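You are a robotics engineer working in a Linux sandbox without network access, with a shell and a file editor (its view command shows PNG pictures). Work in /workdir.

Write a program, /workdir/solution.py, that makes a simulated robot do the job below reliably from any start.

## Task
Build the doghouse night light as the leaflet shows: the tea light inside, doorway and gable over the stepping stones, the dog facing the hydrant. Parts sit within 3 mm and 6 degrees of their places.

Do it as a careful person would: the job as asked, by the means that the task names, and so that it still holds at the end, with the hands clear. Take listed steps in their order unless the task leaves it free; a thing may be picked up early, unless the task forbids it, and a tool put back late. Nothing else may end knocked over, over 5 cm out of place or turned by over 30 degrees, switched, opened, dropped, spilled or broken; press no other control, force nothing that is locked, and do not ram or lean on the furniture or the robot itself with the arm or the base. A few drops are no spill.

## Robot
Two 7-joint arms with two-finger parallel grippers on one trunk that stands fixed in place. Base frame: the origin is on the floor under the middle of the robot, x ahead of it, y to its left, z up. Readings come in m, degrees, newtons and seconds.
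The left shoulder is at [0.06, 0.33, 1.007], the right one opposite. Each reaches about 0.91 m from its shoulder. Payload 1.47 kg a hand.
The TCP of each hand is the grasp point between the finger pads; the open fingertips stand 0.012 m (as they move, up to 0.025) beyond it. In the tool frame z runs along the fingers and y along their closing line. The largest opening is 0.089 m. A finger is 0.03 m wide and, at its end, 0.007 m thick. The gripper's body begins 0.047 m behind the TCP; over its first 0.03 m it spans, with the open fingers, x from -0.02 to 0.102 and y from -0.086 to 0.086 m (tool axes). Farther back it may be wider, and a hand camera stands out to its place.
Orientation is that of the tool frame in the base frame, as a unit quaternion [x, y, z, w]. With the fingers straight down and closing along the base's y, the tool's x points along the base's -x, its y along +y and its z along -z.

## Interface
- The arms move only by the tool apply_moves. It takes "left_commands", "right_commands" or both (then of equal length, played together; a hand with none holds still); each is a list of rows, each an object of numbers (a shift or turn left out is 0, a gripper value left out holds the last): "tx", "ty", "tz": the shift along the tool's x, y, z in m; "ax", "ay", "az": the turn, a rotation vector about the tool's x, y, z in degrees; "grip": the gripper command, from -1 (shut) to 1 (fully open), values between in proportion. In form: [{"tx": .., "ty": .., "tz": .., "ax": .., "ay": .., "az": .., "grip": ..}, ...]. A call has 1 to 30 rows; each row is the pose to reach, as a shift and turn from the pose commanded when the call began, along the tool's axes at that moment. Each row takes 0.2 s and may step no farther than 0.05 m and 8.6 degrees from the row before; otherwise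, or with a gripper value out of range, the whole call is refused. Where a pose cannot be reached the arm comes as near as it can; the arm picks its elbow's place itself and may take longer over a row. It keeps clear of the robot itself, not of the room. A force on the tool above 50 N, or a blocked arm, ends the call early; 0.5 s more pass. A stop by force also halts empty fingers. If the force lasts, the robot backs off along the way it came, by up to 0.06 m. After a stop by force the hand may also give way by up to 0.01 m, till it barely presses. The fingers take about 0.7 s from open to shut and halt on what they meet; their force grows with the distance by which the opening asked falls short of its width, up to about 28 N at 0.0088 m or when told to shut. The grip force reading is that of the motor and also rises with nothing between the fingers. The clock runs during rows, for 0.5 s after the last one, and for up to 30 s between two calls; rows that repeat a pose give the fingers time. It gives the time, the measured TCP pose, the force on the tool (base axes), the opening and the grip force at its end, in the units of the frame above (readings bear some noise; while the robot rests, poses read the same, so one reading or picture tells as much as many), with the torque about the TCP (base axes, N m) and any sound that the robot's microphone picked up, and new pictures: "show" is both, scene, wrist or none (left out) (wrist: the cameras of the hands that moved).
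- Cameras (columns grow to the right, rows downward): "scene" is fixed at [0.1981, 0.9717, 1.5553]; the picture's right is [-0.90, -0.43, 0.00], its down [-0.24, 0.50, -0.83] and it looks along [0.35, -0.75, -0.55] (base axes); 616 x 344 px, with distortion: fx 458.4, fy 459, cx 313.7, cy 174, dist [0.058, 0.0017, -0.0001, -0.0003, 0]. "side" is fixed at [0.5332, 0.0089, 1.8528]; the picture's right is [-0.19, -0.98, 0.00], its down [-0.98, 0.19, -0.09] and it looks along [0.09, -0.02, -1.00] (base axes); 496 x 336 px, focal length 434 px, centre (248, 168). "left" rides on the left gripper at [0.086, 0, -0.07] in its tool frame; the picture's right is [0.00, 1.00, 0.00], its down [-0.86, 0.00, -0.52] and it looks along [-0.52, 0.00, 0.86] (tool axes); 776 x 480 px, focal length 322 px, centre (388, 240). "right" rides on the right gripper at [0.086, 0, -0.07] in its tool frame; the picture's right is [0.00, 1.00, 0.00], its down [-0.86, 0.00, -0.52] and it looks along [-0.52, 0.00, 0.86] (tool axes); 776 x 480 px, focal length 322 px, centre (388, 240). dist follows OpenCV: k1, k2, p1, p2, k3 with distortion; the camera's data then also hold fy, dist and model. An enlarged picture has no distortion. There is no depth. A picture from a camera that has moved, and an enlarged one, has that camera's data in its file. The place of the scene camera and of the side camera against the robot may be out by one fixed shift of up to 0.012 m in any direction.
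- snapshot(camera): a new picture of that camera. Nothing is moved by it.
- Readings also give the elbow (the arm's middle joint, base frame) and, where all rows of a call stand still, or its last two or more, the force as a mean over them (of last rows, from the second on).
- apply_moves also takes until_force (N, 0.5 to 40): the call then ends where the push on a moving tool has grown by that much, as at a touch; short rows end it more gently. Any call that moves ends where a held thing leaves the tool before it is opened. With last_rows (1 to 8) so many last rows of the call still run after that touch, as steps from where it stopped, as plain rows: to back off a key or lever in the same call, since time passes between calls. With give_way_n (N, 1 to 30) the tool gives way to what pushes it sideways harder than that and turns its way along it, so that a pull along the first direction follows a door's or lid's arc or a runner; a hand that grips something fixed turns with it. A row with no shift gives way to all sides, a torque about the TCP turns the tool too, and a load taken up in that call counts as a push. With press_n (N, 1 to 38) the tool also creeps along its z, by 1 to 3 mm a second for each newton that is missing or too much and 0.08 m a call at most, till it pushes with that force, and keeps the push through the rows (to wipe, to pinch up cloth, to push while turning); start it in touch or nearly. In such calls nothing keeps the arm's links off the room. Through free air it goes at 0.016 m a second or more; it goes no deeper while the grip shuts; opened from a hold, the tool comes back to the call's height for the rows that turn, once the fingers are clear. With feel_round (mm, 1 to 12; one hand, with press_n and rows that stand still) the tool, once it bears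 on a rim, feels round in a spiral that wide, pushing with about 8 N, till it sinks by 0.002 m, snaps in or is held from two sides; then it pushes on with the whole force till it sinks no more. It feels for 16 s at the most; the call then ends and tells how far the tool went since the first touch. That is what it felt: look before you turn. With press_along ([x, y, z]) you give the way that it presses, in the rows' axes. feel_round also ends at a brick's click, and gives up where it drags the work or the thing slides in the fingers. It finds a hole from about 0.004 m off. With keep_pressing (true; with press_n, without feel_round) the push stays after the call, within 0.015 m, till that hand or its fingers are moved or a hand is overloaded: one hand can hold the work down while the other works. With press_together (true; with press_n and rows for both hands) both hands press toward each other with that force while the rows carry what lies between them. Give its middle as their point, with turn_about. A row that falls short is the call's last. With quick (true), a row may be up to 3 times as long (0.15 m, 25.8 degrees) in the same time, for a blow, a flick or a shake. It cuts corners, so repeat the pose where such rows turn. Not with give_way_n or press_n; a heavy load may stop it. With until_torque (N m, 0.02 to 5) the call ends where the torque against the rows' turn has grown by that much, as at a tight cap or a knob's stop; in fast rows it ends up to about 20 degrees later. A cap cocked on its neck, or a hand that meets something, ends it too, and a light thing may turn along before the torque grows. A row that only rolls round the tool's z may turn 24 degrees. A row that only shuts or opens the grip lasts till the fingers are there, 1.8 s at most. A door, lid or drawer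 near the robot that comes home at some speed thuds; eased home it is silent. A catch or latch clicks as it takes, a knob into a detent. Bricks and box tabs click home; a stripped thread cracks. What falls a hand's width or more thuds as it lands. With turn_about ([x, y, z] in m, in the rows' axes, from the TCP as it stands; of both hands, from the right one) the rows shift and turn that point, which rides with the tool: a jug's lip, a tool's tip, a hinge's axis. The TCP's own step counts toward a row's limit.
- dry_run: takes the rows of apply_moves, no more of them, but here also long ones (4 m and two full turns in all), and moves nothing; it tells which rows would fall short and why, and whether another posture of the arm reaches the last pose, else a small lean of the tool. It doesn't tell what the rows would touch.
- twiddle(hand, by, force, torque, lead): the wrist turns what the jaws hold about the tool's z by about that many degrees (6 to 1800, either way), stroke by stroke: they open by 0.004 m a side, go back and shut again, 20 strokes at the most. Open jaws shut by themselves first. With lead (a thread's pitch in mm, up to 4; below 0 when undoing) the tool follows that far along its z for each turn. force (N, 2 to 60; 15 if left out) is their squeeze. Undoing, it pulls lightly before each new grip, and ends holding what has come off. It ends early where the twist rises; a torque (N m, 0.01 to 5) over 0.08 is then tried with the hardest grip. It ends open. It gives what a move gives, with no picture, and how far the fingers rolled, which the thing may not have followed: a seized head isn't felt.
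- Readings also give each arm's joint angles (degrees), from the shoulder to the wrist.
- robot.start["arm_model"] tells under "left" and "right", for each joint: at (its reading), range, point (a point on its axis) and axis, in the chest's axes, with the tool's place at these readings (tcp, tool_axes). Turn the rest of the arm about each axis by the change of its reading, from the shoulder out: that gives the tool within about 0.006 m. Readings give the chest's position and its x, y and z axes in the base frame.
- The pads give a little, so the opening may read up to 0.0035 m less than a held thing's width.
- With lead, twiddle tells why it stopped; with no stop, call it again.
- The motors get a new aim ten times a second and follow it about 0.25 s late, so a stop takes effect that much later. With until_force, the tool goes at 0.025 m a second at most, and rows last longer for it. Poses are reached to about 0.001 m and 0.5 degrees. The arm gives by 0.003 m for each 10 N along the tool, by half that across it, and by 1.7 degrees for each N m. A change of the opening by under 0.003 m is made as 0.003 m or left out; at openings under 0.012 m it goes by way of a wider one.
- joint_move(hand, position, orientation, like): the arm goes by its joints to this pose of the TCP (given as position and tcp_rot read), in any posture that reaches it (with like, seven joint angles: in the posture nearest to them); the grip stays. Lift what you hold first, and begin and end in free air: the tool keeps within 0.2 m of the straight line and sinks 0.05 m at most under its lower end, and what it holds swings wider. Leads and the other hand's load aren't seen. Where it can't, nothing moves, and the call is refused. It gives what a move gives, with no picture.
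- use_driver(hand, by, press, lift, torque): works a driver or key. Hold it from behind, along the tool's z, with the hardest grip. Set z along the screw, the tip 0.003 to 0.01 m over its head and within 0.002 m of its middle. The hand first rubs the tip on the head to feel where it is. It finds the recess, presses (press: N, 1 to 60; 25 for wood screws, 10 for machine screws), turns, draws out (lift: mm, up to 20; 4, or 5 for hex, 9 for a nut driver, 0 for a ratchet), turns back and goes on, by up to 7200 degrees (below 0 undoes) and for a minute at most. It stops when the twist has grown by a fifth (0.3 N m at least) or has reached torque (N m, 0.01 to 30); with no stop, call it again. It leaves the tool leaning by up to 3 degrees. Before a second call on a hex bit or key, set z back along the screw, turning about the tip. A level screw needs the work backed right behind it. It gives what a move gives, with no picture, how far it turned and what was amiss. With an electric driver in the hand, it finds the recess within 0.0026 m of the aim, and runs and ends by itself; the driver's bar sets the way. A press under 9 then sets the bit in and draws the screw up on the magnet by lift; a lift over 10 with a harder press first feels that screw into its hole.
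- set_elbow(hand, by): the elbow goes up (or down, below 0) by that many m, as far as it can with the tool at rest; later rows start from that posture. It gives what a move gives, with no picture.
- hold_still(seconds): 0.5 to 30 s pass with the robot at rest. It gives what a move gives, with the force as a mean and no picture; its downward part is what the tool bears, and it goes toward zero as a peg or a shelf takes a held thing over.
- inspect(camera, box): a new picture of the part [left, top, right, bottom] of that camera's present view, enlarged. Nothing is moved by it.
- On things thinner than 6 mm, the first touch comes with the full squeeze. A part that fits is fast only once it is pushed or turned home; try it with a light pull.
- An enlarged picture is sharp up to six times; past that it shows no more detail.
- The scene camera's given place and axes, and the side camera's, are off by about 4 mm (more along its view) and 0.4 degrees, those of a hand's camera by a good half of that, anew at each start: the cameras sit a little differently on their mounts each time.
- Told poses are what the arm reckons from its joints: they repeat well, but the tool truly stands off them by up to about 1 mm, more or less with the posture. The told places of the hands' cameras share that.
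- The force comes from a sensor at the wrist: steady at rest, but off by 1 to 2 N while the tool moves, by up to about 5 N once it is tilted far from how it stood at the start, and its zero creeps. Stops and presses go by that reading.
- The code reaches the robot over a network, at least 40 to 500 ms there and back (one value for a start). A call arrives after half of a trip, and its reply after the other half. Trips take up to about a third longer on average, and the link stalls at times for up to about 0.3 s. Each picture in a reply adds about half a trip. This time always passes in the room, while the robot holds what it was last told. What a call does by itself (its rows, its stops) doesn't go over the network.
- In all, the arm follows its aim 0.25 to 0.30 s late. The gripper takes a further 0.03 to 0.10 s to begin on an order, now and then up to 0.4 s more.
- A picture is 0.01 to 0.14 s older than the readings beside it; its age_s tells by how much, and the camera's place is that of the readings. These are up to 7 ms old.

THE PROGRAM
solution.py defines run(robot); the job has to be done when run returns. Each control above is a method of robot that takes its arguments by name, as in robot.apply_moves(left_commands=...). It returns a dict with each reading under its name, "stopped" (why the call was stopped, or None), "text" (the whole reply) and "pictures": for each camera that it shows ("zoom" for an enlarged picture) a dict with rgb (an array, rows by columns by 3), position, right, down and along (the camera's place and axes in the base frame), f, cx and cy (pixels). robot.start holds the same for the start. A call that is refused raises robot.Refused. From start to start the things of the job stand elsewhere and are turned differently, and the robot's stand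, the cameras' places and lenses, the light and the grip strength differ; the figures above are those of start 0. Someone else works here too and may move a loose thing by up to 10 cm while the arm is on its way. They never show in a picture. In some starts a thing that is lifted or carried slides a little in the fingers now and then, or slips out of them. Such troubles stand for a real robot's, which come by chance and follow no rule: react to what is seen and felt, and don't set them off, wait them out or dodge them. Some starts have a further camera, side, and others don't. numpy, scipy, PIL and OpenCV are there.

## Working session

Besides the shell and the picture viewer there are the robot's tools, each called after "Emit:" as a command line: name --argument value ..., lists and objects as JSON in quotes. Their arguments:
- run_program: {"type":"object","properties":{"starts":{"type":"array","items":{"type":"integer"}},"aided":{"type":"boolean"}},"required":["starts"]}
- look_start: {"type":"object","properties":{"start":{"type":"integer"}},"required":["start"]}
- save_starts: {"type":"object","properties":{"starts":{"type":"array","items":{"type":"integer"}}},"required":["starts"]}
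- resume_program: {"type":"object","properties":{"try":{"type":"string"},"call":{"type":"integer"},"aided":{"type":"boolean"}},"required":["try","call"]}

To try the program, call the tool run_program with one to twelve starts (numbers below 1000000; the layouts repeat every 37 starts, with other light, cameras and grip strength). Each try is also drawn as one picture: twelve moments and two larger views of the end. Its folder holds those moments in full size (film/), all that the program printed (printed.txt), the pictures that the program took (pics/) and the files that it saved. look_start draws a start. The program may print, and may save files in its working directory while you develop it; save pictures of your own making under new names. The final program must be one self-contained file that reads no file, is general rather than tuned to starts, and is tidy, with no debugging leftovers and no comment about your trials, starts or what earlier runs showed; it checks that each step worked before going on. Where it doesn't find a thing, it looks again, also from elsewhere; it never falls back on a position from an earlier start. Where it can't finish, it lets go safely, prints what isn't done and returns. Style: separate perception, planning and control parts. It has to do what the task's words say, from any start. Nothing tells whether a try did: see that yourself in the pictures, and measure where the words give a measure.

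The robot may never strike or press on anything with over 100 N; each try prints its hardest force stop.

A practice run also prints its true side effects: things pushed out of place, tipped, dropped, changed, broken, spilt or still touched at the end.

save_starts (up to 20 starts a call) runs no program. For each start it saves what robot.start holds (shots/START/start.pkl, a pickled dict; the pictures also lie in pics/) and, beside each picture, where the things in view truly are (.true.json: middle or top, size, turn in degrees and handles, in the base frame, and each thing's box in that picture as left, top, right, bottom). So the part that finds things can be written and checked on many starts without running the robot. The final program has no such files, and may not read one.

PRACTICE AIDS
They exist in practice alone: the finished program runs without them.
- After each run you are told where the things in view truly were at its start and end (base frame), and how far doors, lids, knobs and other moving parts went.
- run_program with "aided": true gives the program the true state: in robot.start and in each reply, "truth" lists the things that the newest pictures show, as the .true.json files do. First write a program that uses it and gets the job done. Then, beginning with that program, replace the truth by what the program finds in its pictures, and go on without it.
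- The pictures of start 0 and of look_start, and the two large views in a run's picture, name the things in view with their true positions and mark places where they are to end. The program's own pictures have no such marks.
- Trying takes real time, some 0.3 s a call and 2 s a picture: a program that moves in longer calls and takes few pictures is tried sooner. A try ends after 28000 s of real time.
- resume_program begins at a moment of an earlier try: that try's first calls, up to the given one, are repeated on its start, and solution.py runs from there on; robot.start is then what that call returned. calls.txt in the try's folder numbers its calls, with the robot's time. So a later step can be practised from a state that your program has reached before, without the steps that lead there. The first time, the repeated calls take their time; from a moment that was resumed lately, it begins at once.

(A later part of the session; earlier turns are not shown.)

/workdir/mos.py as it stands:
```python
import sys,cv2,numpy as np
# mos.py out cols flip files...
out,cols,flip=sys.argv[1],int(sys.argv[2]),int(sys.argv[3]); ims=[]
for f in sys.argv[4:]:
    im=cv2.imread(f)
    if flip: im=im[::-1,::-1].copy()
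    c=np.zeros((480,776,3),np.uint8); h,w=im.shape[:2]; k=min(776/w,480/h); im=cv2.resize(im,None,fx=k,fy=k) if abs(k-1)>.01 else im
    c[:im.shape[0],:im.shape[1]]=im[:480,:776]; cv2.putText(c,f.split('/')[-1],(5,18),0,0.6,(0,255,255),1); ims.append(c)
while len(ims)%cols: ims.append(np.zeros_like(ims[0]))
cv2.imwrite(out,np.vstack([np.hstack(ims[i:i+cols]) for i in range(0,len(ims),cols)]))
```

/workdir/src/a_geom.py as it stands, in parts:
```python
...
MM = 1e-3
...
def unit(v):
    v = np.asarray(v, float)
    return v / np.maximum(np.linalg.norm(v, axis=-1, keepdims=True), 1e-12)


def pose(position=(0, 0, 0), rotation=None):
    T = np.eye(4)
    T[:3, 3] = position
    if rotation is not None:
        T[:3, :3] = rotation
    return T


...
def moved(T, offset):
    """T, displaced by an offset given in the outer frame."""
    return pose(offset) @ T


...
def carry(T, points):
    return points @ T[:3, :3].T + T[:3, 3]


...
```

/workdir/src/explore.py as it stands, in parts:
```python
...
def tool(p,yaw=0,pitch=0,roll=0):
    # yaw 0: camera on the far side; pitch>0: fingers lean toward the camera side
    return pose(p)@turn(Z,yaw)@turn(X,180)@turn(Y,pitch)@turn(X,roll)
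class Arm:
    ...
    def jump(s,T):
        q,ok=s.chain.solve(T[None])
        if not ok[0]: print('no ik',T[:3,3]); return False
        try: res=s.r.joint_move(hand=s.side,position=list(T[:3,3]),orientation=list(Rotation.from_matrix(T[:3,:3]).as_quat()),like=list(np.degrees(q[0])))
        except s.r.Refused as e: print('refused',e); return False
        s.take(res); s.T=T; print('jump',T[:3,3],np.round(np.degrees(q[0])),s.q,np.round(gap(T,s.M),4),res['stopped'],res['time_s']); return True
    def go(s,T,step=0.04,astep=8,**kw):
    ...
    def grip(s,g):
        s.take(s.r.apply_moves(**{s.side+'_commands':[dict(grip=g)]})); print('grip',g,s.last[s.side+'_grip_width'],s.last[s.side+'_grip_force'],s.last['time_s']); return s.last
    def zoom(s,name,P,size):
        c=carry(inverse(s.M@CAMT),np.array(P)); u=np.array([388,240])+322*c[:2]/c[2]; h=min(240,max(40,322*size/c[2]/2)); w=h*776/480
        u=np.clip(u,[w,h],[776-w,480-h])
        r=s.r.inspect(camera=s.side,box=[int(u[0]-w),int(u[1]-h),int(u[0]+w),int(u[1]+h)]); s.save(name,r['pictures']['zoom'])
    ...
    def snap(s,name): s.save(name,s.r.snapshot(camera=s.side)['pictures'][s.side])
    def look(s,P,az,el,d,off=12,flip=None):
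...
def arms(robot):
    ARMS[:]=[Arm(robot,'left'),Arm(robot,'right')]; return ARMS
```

View /workdir/tmp/m1.png

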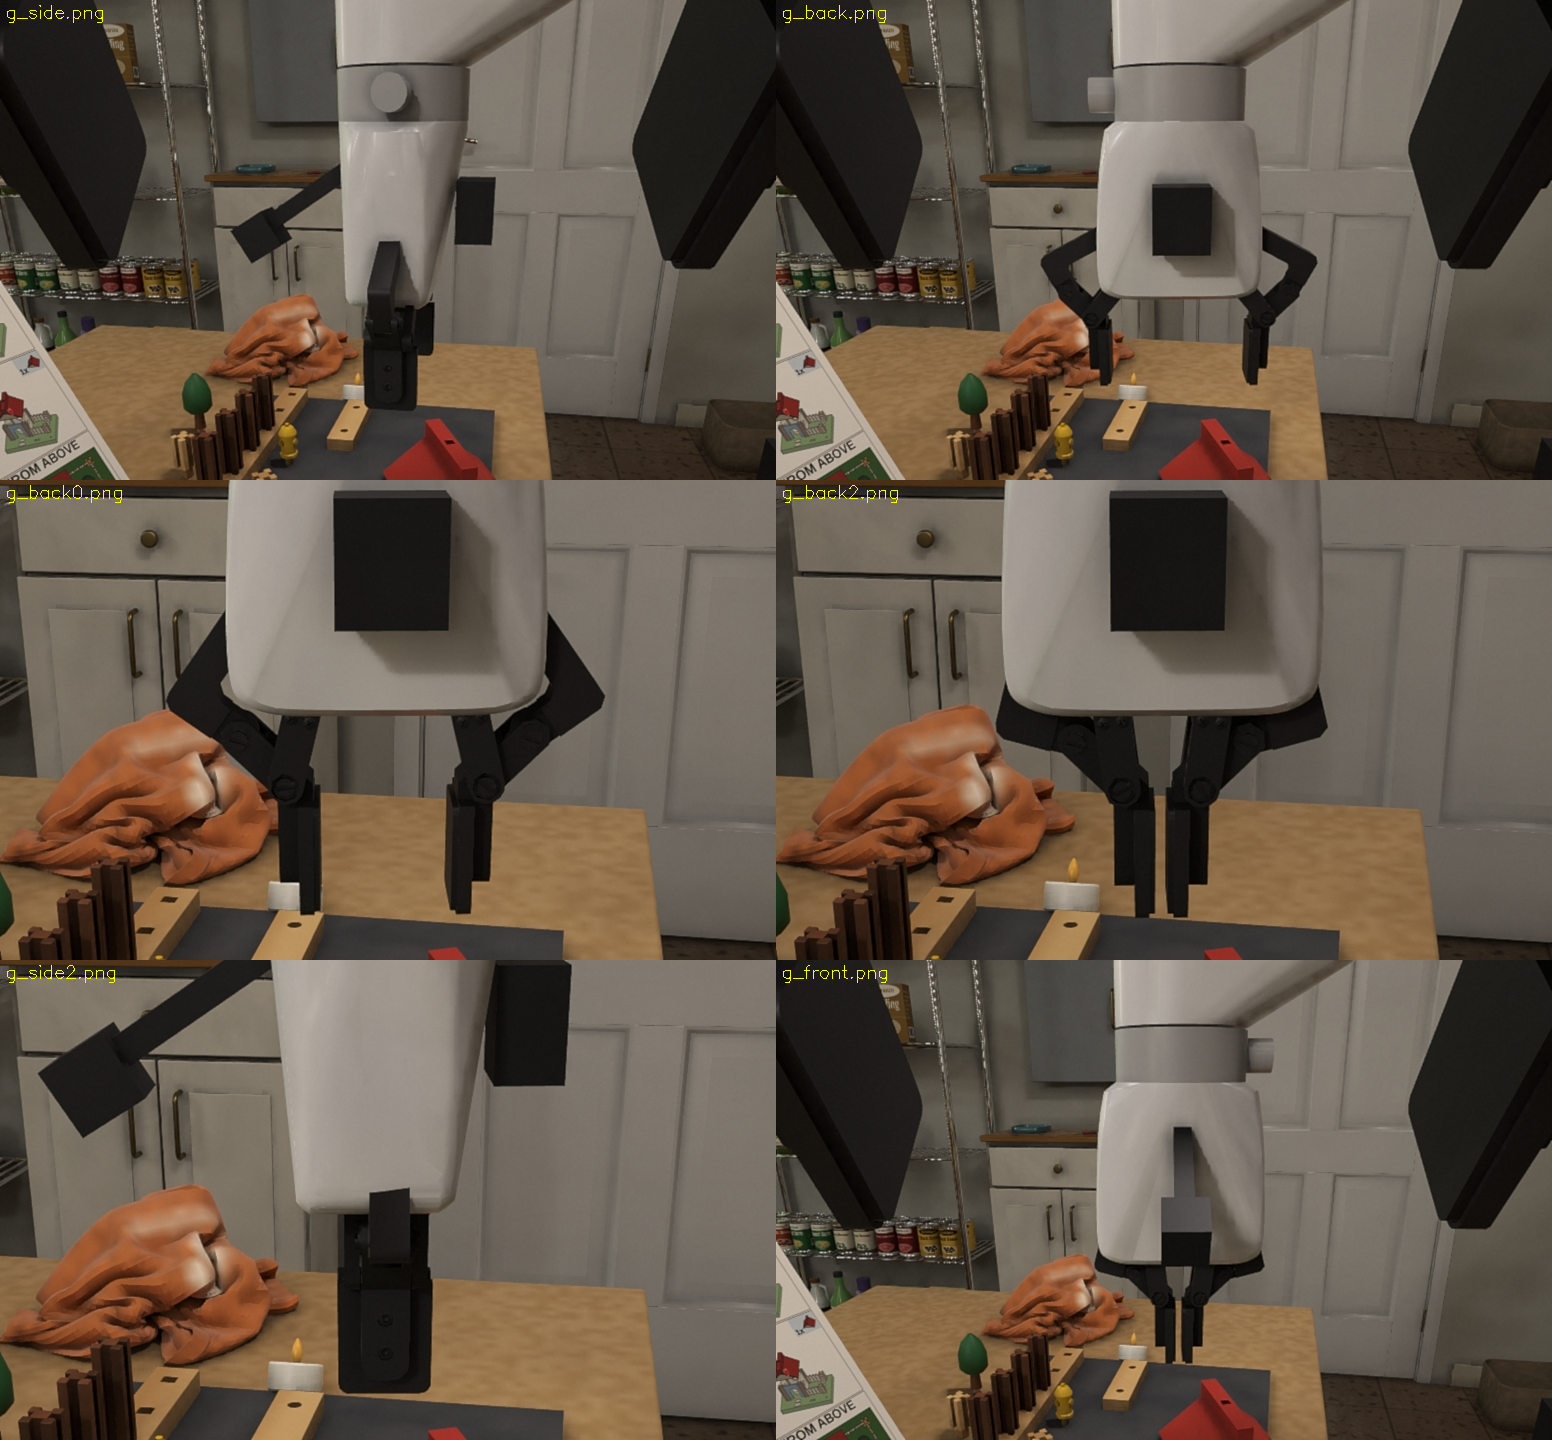

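View /workdir/tmp/m2.png

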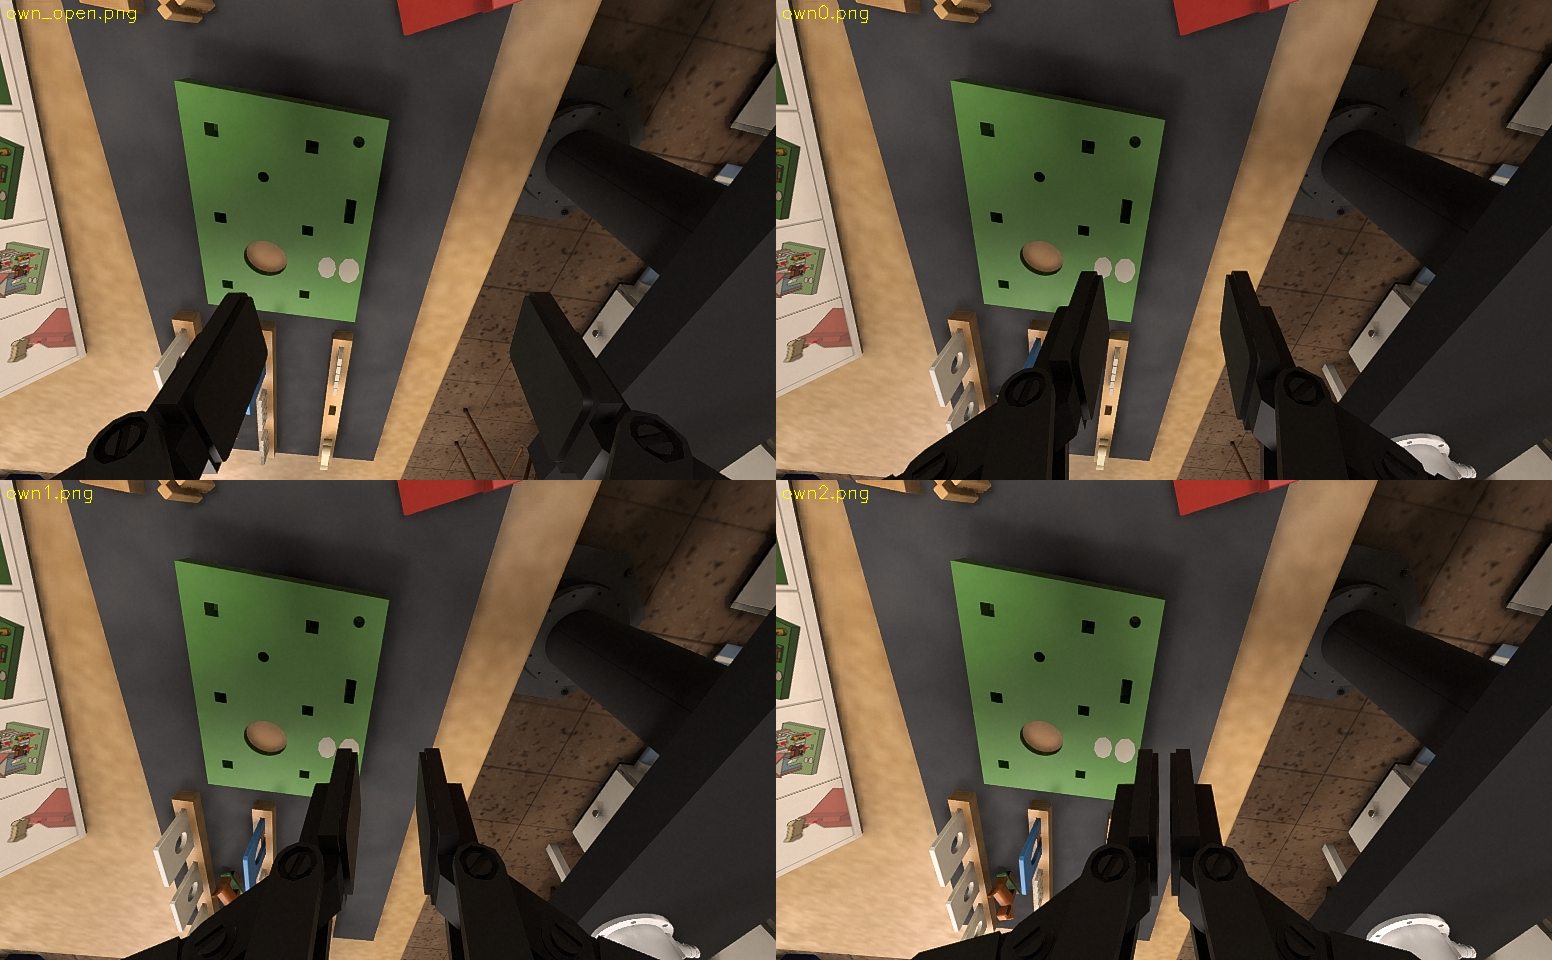

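```bash
cd /workdir && cat > tools.py <<'EOF'
exec(open('/workdir/src/a_geom.py').read())
import pickle
np.set_printoptions(precision=4,suppress=True,linewidth=170)
def load(f): return pickle.load(open(f,'rb'))
def proj(pic,P):
    d=np.asarray(P,float)-pic['position']; z=d@pic['along']
    return np.stack([pic['cx']+pic['f']*(d@pic['right'])/z, pic['cy']+pic['f']*(d@pic['down'])/z],-1)
def rect(pic,T,o,u,v,ur,vr,s,grid=10,gamma=1.0,label=''):
    # plane through o (mm, frame T) with axes u (right), v (up); ranges in mm; s px/mm
    a=np.arange(ur[0],ur[1],1/s); b=np.arange(vr[1],vr[0],-1/s); A,B=np.meshgrid(a,b)
    P=carry(T,(np.array(o)+A[...,None]*np.array(u)+B[...,None]*np.array(v))*MM); q=(proj(pic,P)-0.5).astype(np.float32)
    im=cv2.remap(pic['rgb'][:,:,::-1].copy(),q[...,0],q[...,1],cv2.INTER_CUBIC)
    im=(255*(im/255.)**gamma).astype(np.uint8); ov=im.copy()
    for x in range(int(np.ceil(ur[0]/grid))*grid,int(ur[1]),grid):
        c=int(round((x-ur[0])*s)); cv2.line(ov,(c,0),(c,im.shape[0]),(255,255,0),1); cv2.putText(im,str(x),(c+1,10),0,0.35,(0,255,255),1); cv2.putText(ov,str(x),(c+1,10),0,0.35,(0,255,255),1)
    for y in range(int(np.ceil(vr[0]/grid))*grid,int(vr[1]),grid):
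        c=int(round((vr[1]-y)*s)); cv2.line(ov,(0,c),(im.shape[1],c),(255,255,0),1); cv2.putText(im,str(y),(0,c-1),0,0.35,(0,255,255),1); cv2.putText(ov,str(y),(0,c-1),0,0.35,(0,255,255),1)
    im=cv2.addWeighted(im,0.7,ov,0.3,0); cv2.putText(im,label,(25,28),0,0.5,(255,255,255),1); return im
def tile(rows,out):
    rs=[]
    for r in rows:
        h=max(i.shape[0] for i in r); rs.append(np.hstack([np.pad(i,((0,h-i.shape[0]),(0,4),(0,0))) for i in r]))
    w=max(r.shape[1] for r in rs); cv2.imwrite(out,np.vstack([np.pad(r,((0,4),(0,w-r.shape[1]),(0,0))) for r in rs]))
EOF
cat > tmp/t.py <<'EOF'
exec(open('tools.py').read())
d='runs/008_start0/'
def g(n,u,ur,vr,s,o=(0,0,0)):
    p=load(d+n+'.pkl'); return rect(p,p['tools']['right'],o,u,-Z,ur,vr,s,gamma=0.6,label=n+' %.4f'%p['widths']['right'])
tile([[g('g_side',X,(-80,120),(-30,210),2.4),g('g_back',Y,(-100,100),(-30,210),2.4),g('g_side2',X,(-70,110),(-30,120),3.2)],[g('g_back0',Y,(0,80),(-30,80),5),g('g_back1',Y,(0,80),(-30,80),5),g('g_back2',Y,(0,70),(-30,80),5),g('g_back',Y,(20,100),(-30,80),5)]],'tmp/m1.png')
EOF
python3 tmp/t.py
```

```text
(no output)
```

View /workdir/tmp/m1.png

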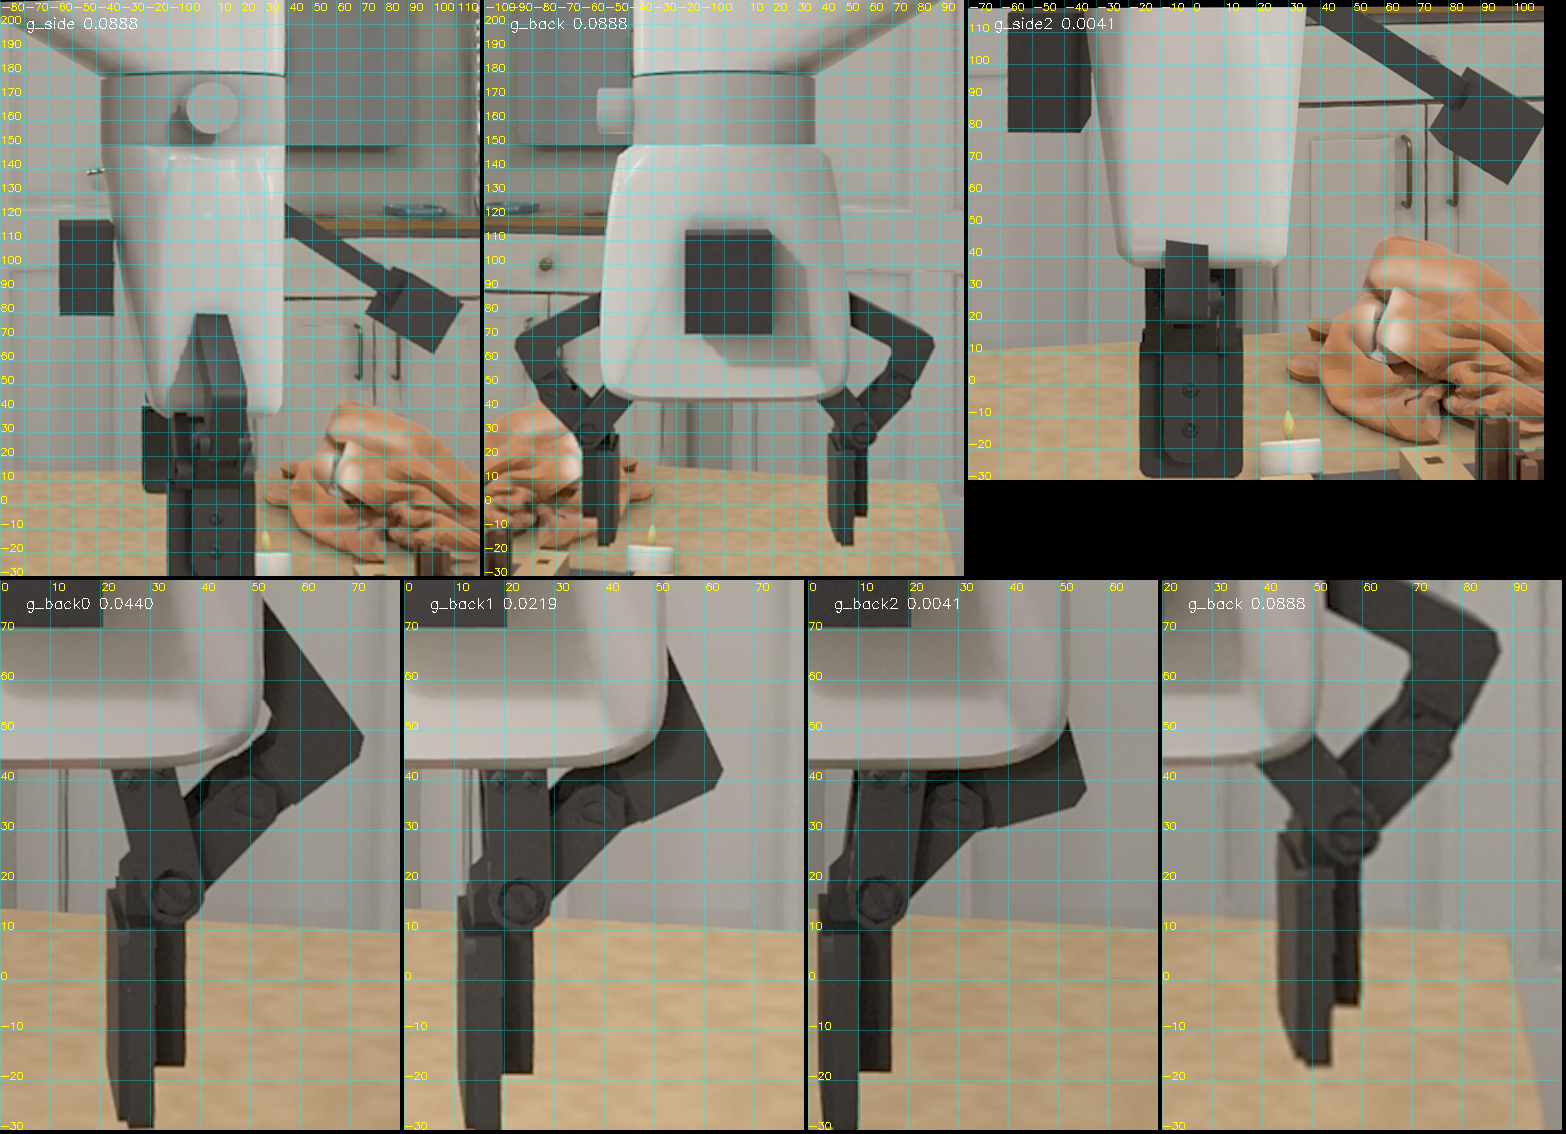

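```bash
cd /workdir && cat >> tools.py <<'EOF'
def ray(pic,u,v): return unit(pic['along']+pic['right']*(u-pic['cx'])/pic['f']+pic['down']*(v-pic['cy'])/pic['f'])
def hit(pic,u,v,z): r=ray(pic,u,v); return pic['position']+r*(z-pic['position'][2])/r[2]
EOF
cat > tmp/t.py <<'EOF'
exec(open('tools.py').read())
rows=[]
for s in (0,5,9):
    st=load(f'shots/{s}/start.pkl')
    rows.append([rect(st['pictures'][c],np.eye(4),(0,0,755),-Y,X,(-620,620),(350,1000),0.62,grid=100,label=f'{s} {c}') for c in ('right','left')])
tile(rows,'tmp/m1.png')
p=load('shots/5/start.pkl')['pictures']['side']
print(hit(p,277,217,0.795),hit(p,216,272,0.76),hit(p,246,296,0.765))
EOF
python3 tmp/t.py
```

```text
[ 0.5907 -0.3571  0.795 ] [ 0.4827 -0.4491  0.76  ] [ 0.5136 -0.52    0.765 ]
```

View /workdir/tmp/m1.png

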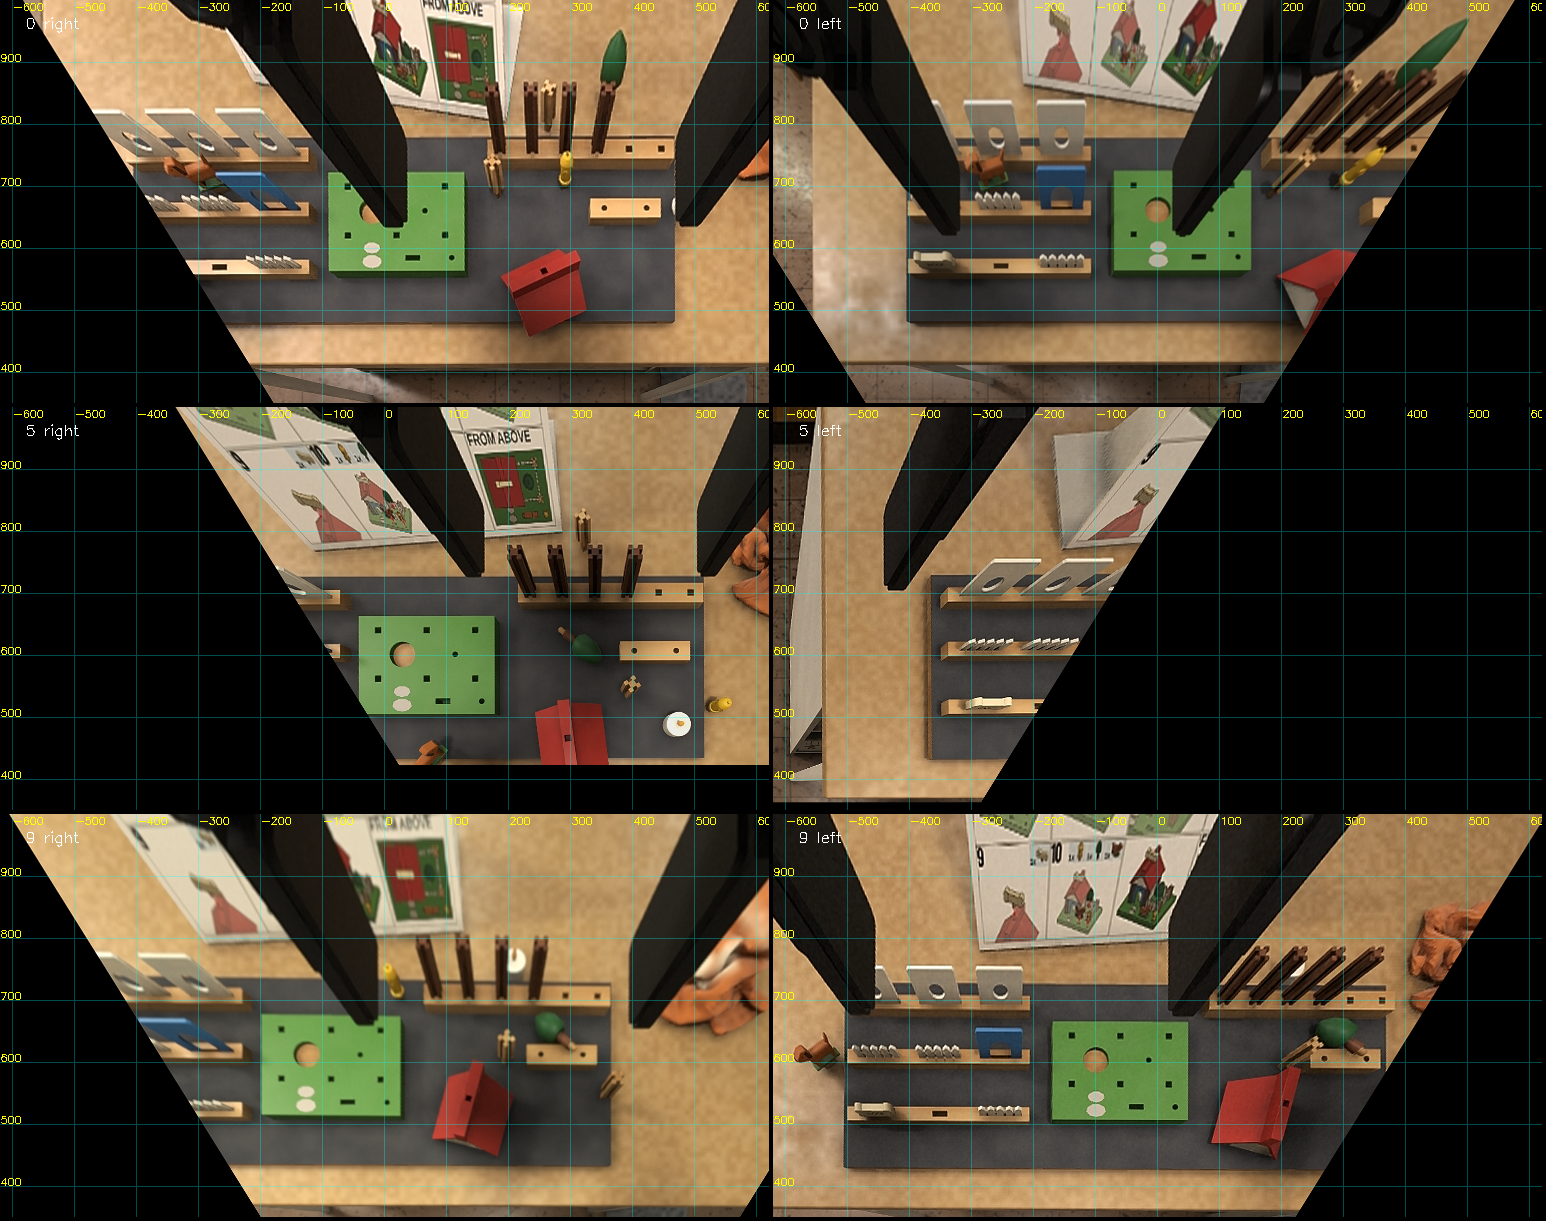

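```bash
cd /workdir && cat > tmp/main.py <<'EOF'
def show(A,B,name,p,yaw,tipz,wopen,size,yaws=(0,90),under=False,mid=0.03):
    tcp=[p[0],p[1],tipz+0.025]; T=tool(tcp,yaw); hi=tool([p[0],p[1],0.95],yaw)
    A.jump(hi); A.grip(wopen/0.0444-1); A.go(T); A.grip(-1); A.go(hi)
    sg=1 if A.side=='left' else -1
    P=np.array([0.5,0.1*sg,0.98])
    for i,y in enumerate(yaws):
        A.go(tool(P,y),astep=8); B.zoom(f'{name}{i}',P-[0,0,mid],size)
        if i==0: A.snap(name+'_own')
    if under:
        A.go(tool(P,0,0,40*sg*-1)); B.zoom(f'{name}_u',carry(A.T,np.array([0,0,mid])),size)
        A.go(tool(P,0,0,-40*sg*-1)); B.zoom(f'{name}_v',carry(A.T,np.array([0,0,mid])),size)
    A.go(hi); A.go(moved(T,[0,0,0.02])); A.go(moved(T,[0,0,0.0005]),until_force=8); A.grip(wopen/0.0444-1); A.go(hi)
def run(robot):
    L,R=arms(robot)
    B=[0.585,-0.065,0.77]
    L.jump(tool([0.4,0.45,1.05],0))
    for i,(az,el) in enumerate(((180,80),(180,60),(90,60),(0,50),(-90,65),(45,40))):
        if R.look(B,az,el,0.27): R.zoom(f'bR{i}',B,0.22)
    for n,P,az,el,d,s in (('tea',[0.487,-0.47,0.765],20,35,0.22,0.06),('tea',[0.487,-0.47,0.765],200,80,0.22,0.06),('hyd',[0.515,-0.53,0.765],20,35,0.22,0.07),('hyd',[0.515,-0.53,0.765],180,85,0.22,0.06),('hyd',[0.515,-0.53,0.765],100,35,0.22,0.07),
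        ('tree',[0.61,-0.31,0.765],180,85,0.22,0.1),('tree',[0.61,-0.31,0.765],50,50,0.22,0.1),('rack',[0.65,-0.4,0.765],180,85,0.3,0.25),('rack',[0.65,-0.4,0.765],60,45,0.3,0.25)):
        if R.look(P,az,el,d): R.zoom(f'{n}_{az}',P,s)
    R.jump(tool([0.4,-0.45,1.05],0))
    for i,(az,el) in enumerate(((180,70),(-90,60),(0,50),(-45,40))):
        if L.look(B,az,el,0.27): L.zoom(f'bL{i}',B,0.22)
    for n,P,az,el,d,s in (('rackL',[0.6,0.2,0.765],180,85,0.3,0.28),('rackL',[0.6,0.2,0.765],-50,45,0.3,0.28),('leaf',[0.85,0.0,0.85],-50,30,0.5,0.45),('leaf',[0.85,0.0,0.85],0,30,0.5,0.45)):
        if L.look(P,az,el,d): L.zoom(f'{n}_{az}',P,s)
    L.look([0.5,-0.1,0.95],-90,10,0.3,flip=1)
    show(R,L,'post',[0.695,-0.24],0,0.815,0.03,0.11,(0,45),mid=0.045)
    show(R,L,'fpost',[0.542,-0.392],34,0.789,0.04,0.07,(0,45),mid=0.035)
    show(R,L,'roof',[0.466,-0.303],7,0.800,0.04,0.11,(0,90),under=True,mid=0.045)
    R.look([0.5,0.1,0.95],90,10,0.3,flip=1)
    show(L,R,'wall',[0.69,0.2],-90,0.803,0.02,0.1,(0,-60),mid=0.04)
    show(L,R,'door',[0.605,0.105],-90,0.803,0.02,0.1,(0,),mid=0.04)
    show(L,R,'fence',[0.605,0.2],-90,0.777,0.02,0.06,(0,),mid=0.03)
    show(L,R,'bone',[0.515,0.295],-90,0.779,0.03,0.06,(0,-90,-150),mid=0.03)
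    show(L,R,'dog',[0.439,-0.09],-42,0.778,0.04,0.07,(0,-90),under=True,mid=0.025)
EOF
cat src/a_geom.py src/kin.py src/explore.py tmp/main.py > solution.py
```

```text
(no output)
```

Emit:
run_program --starts '[5]'

```text
start 5: the program ran to its end; ended at 306 s after 213 calls; force stops 3, the hardest at 68 N; side effects: none; picture: runs/009_start5/film.png
truly, at the start (base frame, m): house post middle [0.695, -0.24, 0.794], turned -90.0 degrees; house post middle [0.695, -0.29, 0.794], turned -90.0 degrees; house post middle [0.695, -0.34, 0.794], turned -90.0 degrees; house post middle [0.695, -0.39, 0.794], turned -90.0 degrees; fence post middle [0.79, -0.322, 0.765], turned -57.0 degrees; fence post middle [0.542, -0.392, 0.776], turned 124.0 degrees; window wall middle [0.69, 0.105, 0.785], turned -90.0 degrees; window wall middle [0.69, 0.2, 0.785], turned -90.0 degrees; window wall middle [0.69, 0.295, 0.785], turned -90.0 degrees; doorway wall middle [0.605, 0.105, 0.785], turned -90.0 degrees; picket fence middle [0.605, 0.2, 0.77], turned -90.0 degrees; picket fence middle [0.605, 0.295, 0.77], turned -90.0 degrees; picket fence middle [0.515, 0.105, 0.77], turned -90.0 degrees; wooden dog middle [0.439, -0.09, 0.775], turned -42.0 degrees; bone sign middle [0.515, 0.295, 0.772], turned -90.0 degrees; doghouse roof middle [0.466, -0.303, 0.781], turned 97.0 degrees
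truly, at the end (base frame, m): house post middle [0.695, -0.24, 0.794], turned -90.0 degrees; house post middle [0.695, -0.29, 0.794], turned -90.0 degrees; house post middle [0.695, -0.34, 0.794], turned -90.0 degrees; house post middle [0.695, -0.39, 0.794], turned -90.0 degrees; fence post middle [0.79, -0.322, 0.765], turned -57.0 degrees; fence post middle [0.542, -0.392, 0.776], turned 123.0 degrees; window wall middle [0.69, 0.105, 0.785], turned -90.0 degrees; window wall middle [0.69, 0.2, 0.786], turned -90.0 degrees; window wall middle [0.69, 0.295, 0.785], turned -90.0 degrees; doorway wall middle [0.605, 0.105, 0.785], turned -90.0 degrees; picket fence middle [0.605, 0.2, 0.77], turned -90.0 degrees; picket fence middle [0.605, 0.295, 0.77], turned -90.0 degrees; picket fence middle [0.515, 0.105, 0.77], turned -90.0 degrees; wooden dog middle [0.439, -0.09, 0.775], turned -42.0 degrees; bone sign middle [0.515, 0.295, 0.772], turned -90.0 degrees; doghouse roof middle [0.466, -0.303, 0.781], turned 97.0 degrees
 [-0.2  0.4 -0.6] 0.16 [  0.8  10.1   3.5 130.7  -0.8  39.2 -85.1] None 283.0 [0.4, 0.0, -0.2]
go [0.515  0.295  0.8045] err mm [-0.7 -0.2 -0.1] 0.23 [  1.   12.5   3.4 131.3  -1.1  36.2 -84.7] None 284.4 [0.2, 0.2, -0.1]
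grip -0.32432432432432434 0.0301 0.0 285.4
go [0.515 0.295 0.95 ] err mm [-0.2  0.1  0. ] 0.2 [  0.6  -1.6   3.8 121.7   0.3  59.8 -85.7] None 286.9 [0.1, -0.3, 0.0]
refused it found no way there; nothing moved
grip -0.09909909909909909 0.04 0.0 287.9
go [ 0.439 -0.09   0.803] err mm [10.7 54.6 20.5] 6.59 [ 27.5  23.   16.6 113.2  -8.6  44.1   0.5] None 290.5 [-1.0, 3.2, 0.6]
grip -1 0.0 21.7 291.7
go [ 0.439 -0.09   0.95 ] err mm [-14.2  15.5 -37.2] 3.56 [ 31.9  20.4  18.1 100.   -6.   64.1   9.9] stopped in row 4 (left hand): the arm was blocked (hand on the other arm); the commanded pose is now the measured one 293.6 [-0.2, 0.6, -0.4]
go [0.5  0.1  0.98] err mm [ -73.3 -135.8  -48.8] 36.49 [ 32.8  16.4  16.7 102.  -11.6  69.   18.4] stopped in row 4 (right hand): the force on the tool passed its limit at 68 N (the readings are from after the stop) (hand on the other arm); the commanded pose is now the measured one 294.8 [-4.7, 3.7, 1.3]
go [0.5  0.1  0.98] err mm [-36.7 -53.7 -28.3] 13.62 [ 22.7   9.9  17.8 107.2 -12.7  69.4 -35.9] stopped in row 7 (right hand): the force on the tool passed its limit at 62 N (the readings are from after the stop) (hand on the other arm); the commanded pose is now the measured one 296.9 [-7.4, 3.3, 1.9]
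go [0.5  0.1  0.98] err mm [-54.  -69.2 -28.7] 72.91 [ 19.6   6.5  17.2 111.7   2.3  64.5 -29. ] stopped in row 6 (left hand): the force on the tool passed its limit at 57 N (the readings are from after the stop) (hand on the other arm); the commanded pose is now the measured one 298.7 [-5.9, -2.9, -1.2]
go [0.5  0.1  0.98] err mm [-35.2 -42.3 -15.8] 36.43 [ 28.7  11.5  16.  104.  -23.8  77.4  19. ] None 301.3 [-25.2, -13.9, -3.8]
go [ 0.439 -0.09   0.95 ] err mm [ 25.8 147.7  14.2] 24.47 [ 28.7  11.5  16.  104.  -23.8  77.4  19. ] None 302.2 [-25.2, -13.9, -3.8]
go [ 0.439 -0.09   0.823] err mm [ 25.7 147.7 141.2] 24.47 [ 28.7  11.5  16.  104.  -23.8  77.4  19. ] None 303.0 [-25.1, -14.0, -3.8]
go [ 0.439  -0.09    0.8035] err mm [ 25.7 147.7 160.7] 24.47 [ 28.7  11.5  16.  104.  -23.8  77.4  19. ] None 303.7 [-25.1, -14.1, -3.8]
grip -0.09909909909909909 0.04 0.0 305.1
go [ 0.439 -0.09   0.95 ] err mm [ 25.8 147.8  13.9] 24.37 [ 28.7  11.4  16.  104.2 -23.9  77.1  19.1] None 305.9 [-24.9, -14.3, -3.8]
```

```bash
cd /workdir/runs/009_start5; grep -n -i "cannot\|refused\|no ik\|^grip -1" printed.txt; ls *.png | tr '\n' ' '; python3 ../../mos.py ../../tmp/m1.png 3 1 roof0.png roof1.png roof_u.png roof_v.png roof_own.png post_own.png wall_own.png fence_own.png bone_own.png; python3 -c "
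import cv2;im=cv2.imread('../../tmp/m1.png');cv2.imwrite('../../tmp/m1.png',cv2.resize(im,None,fx=.72,fy=.72,interpolation=cv2.INTER_AREA))"
```

```text
67:grip -1 0.0179 28.5 144.8
79:grip -1 0.0184 27.6 164.1
91:grip -1 0.016 27.4 182.1
106:grip -1 0.0048 26.3 211.5
118:grip -1 0.0051 26.0 231.9
129:grip -1 0.0048 26.4 250.2
140:grip -1 0.012 28.0 269.3
150:refused it found no way there; nothing moved
153:grip -1 0.0 21.7 291.7
bL0.png bL1.png bL2.png bL3.png bR0.png bR1.png bR2.png bR3.png bR4.png bR5.png bone0.png bone1.png bone2.png bone_own.png dog0.png dog1.png dog_own.png dog_u.png dog_v.png door0.png door_own.png fence0.png fence_own.png film.png fpost0.png fpost1.png fpost_own.png hyd_100.png hyd_180.png hyd_20.png leaf_-50.png leaf_0.png post0.png post1.png post_own.png rackL_-50.png rackL_180.png rack_180.png rack_60.png roof0.png roof1.png roof_own.png roof_u.png roof_v.png tea_20.png tea_200.png tree_180.png tree_50.png wall0.png wall1.png wall_own.png 
```

View /workdir/tmp/m1.png

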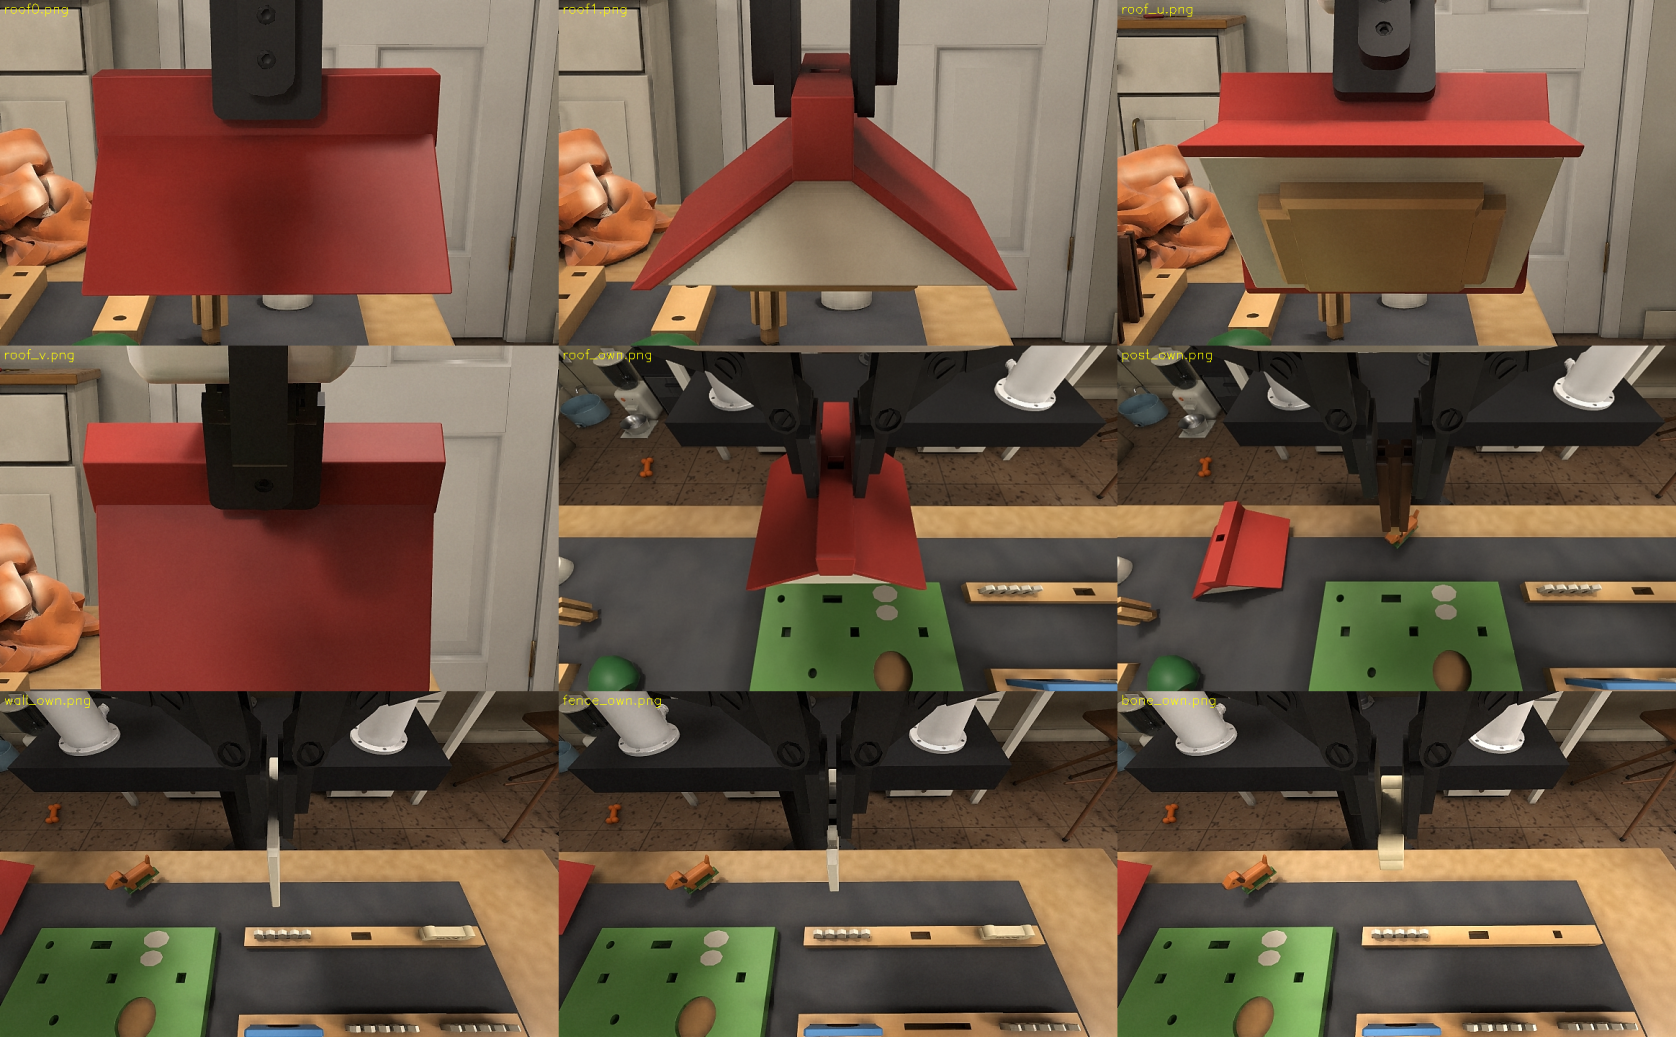

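```bash
cd /workdir && cat > tmp/t.py <<'EOF'
exec(open('tools.py').read())
d='runs/009_start5/'
def g(n,u,ur,vr,s,o=(0,0,0),hand='right',v=-Z,grid=5):
    p=load(d+n+'.pkl'); return rect(p,p['tools'][hand],o,u,v,ur,vr,s,gamma=0.7,label=n,grid=grid)
tile([[g('post0',X,(-15,15),(-92,-5),7,o=(0,4.5,0)),g('fpost0',X,(-15,15),(-68,-10),10,o=(0,4.5,0)),g('roof1',Y,(-60,60),(-80,-8),8,o=(-52,0,0))],
[g('wall0',X,(-38,38),(-80,-5),7,o=(0,-2.5,0),hand='left'),g('door0',X,(-38,38),(-80,-5),7,o=(0,-2.5,0),hand='left'),g('roof_u',X,(-60,60),(-60,60),4.5,o=(0,0,74),v=Y)],
[g('fence0',X,(-38,38),(-54,-10),8,o=(0,-2.5,0),hand='left'),g('bone0',X,(-32,32),(-52,-12),9,o=(0,-6,0),hand='left'),g('bone1',Y,(-12,12),(-52,-12),9,o=(4,0,0),hand='left')]],'tmp/m1.png')
EOF
python3 tmp/t.py
```

```text
(no output)
```

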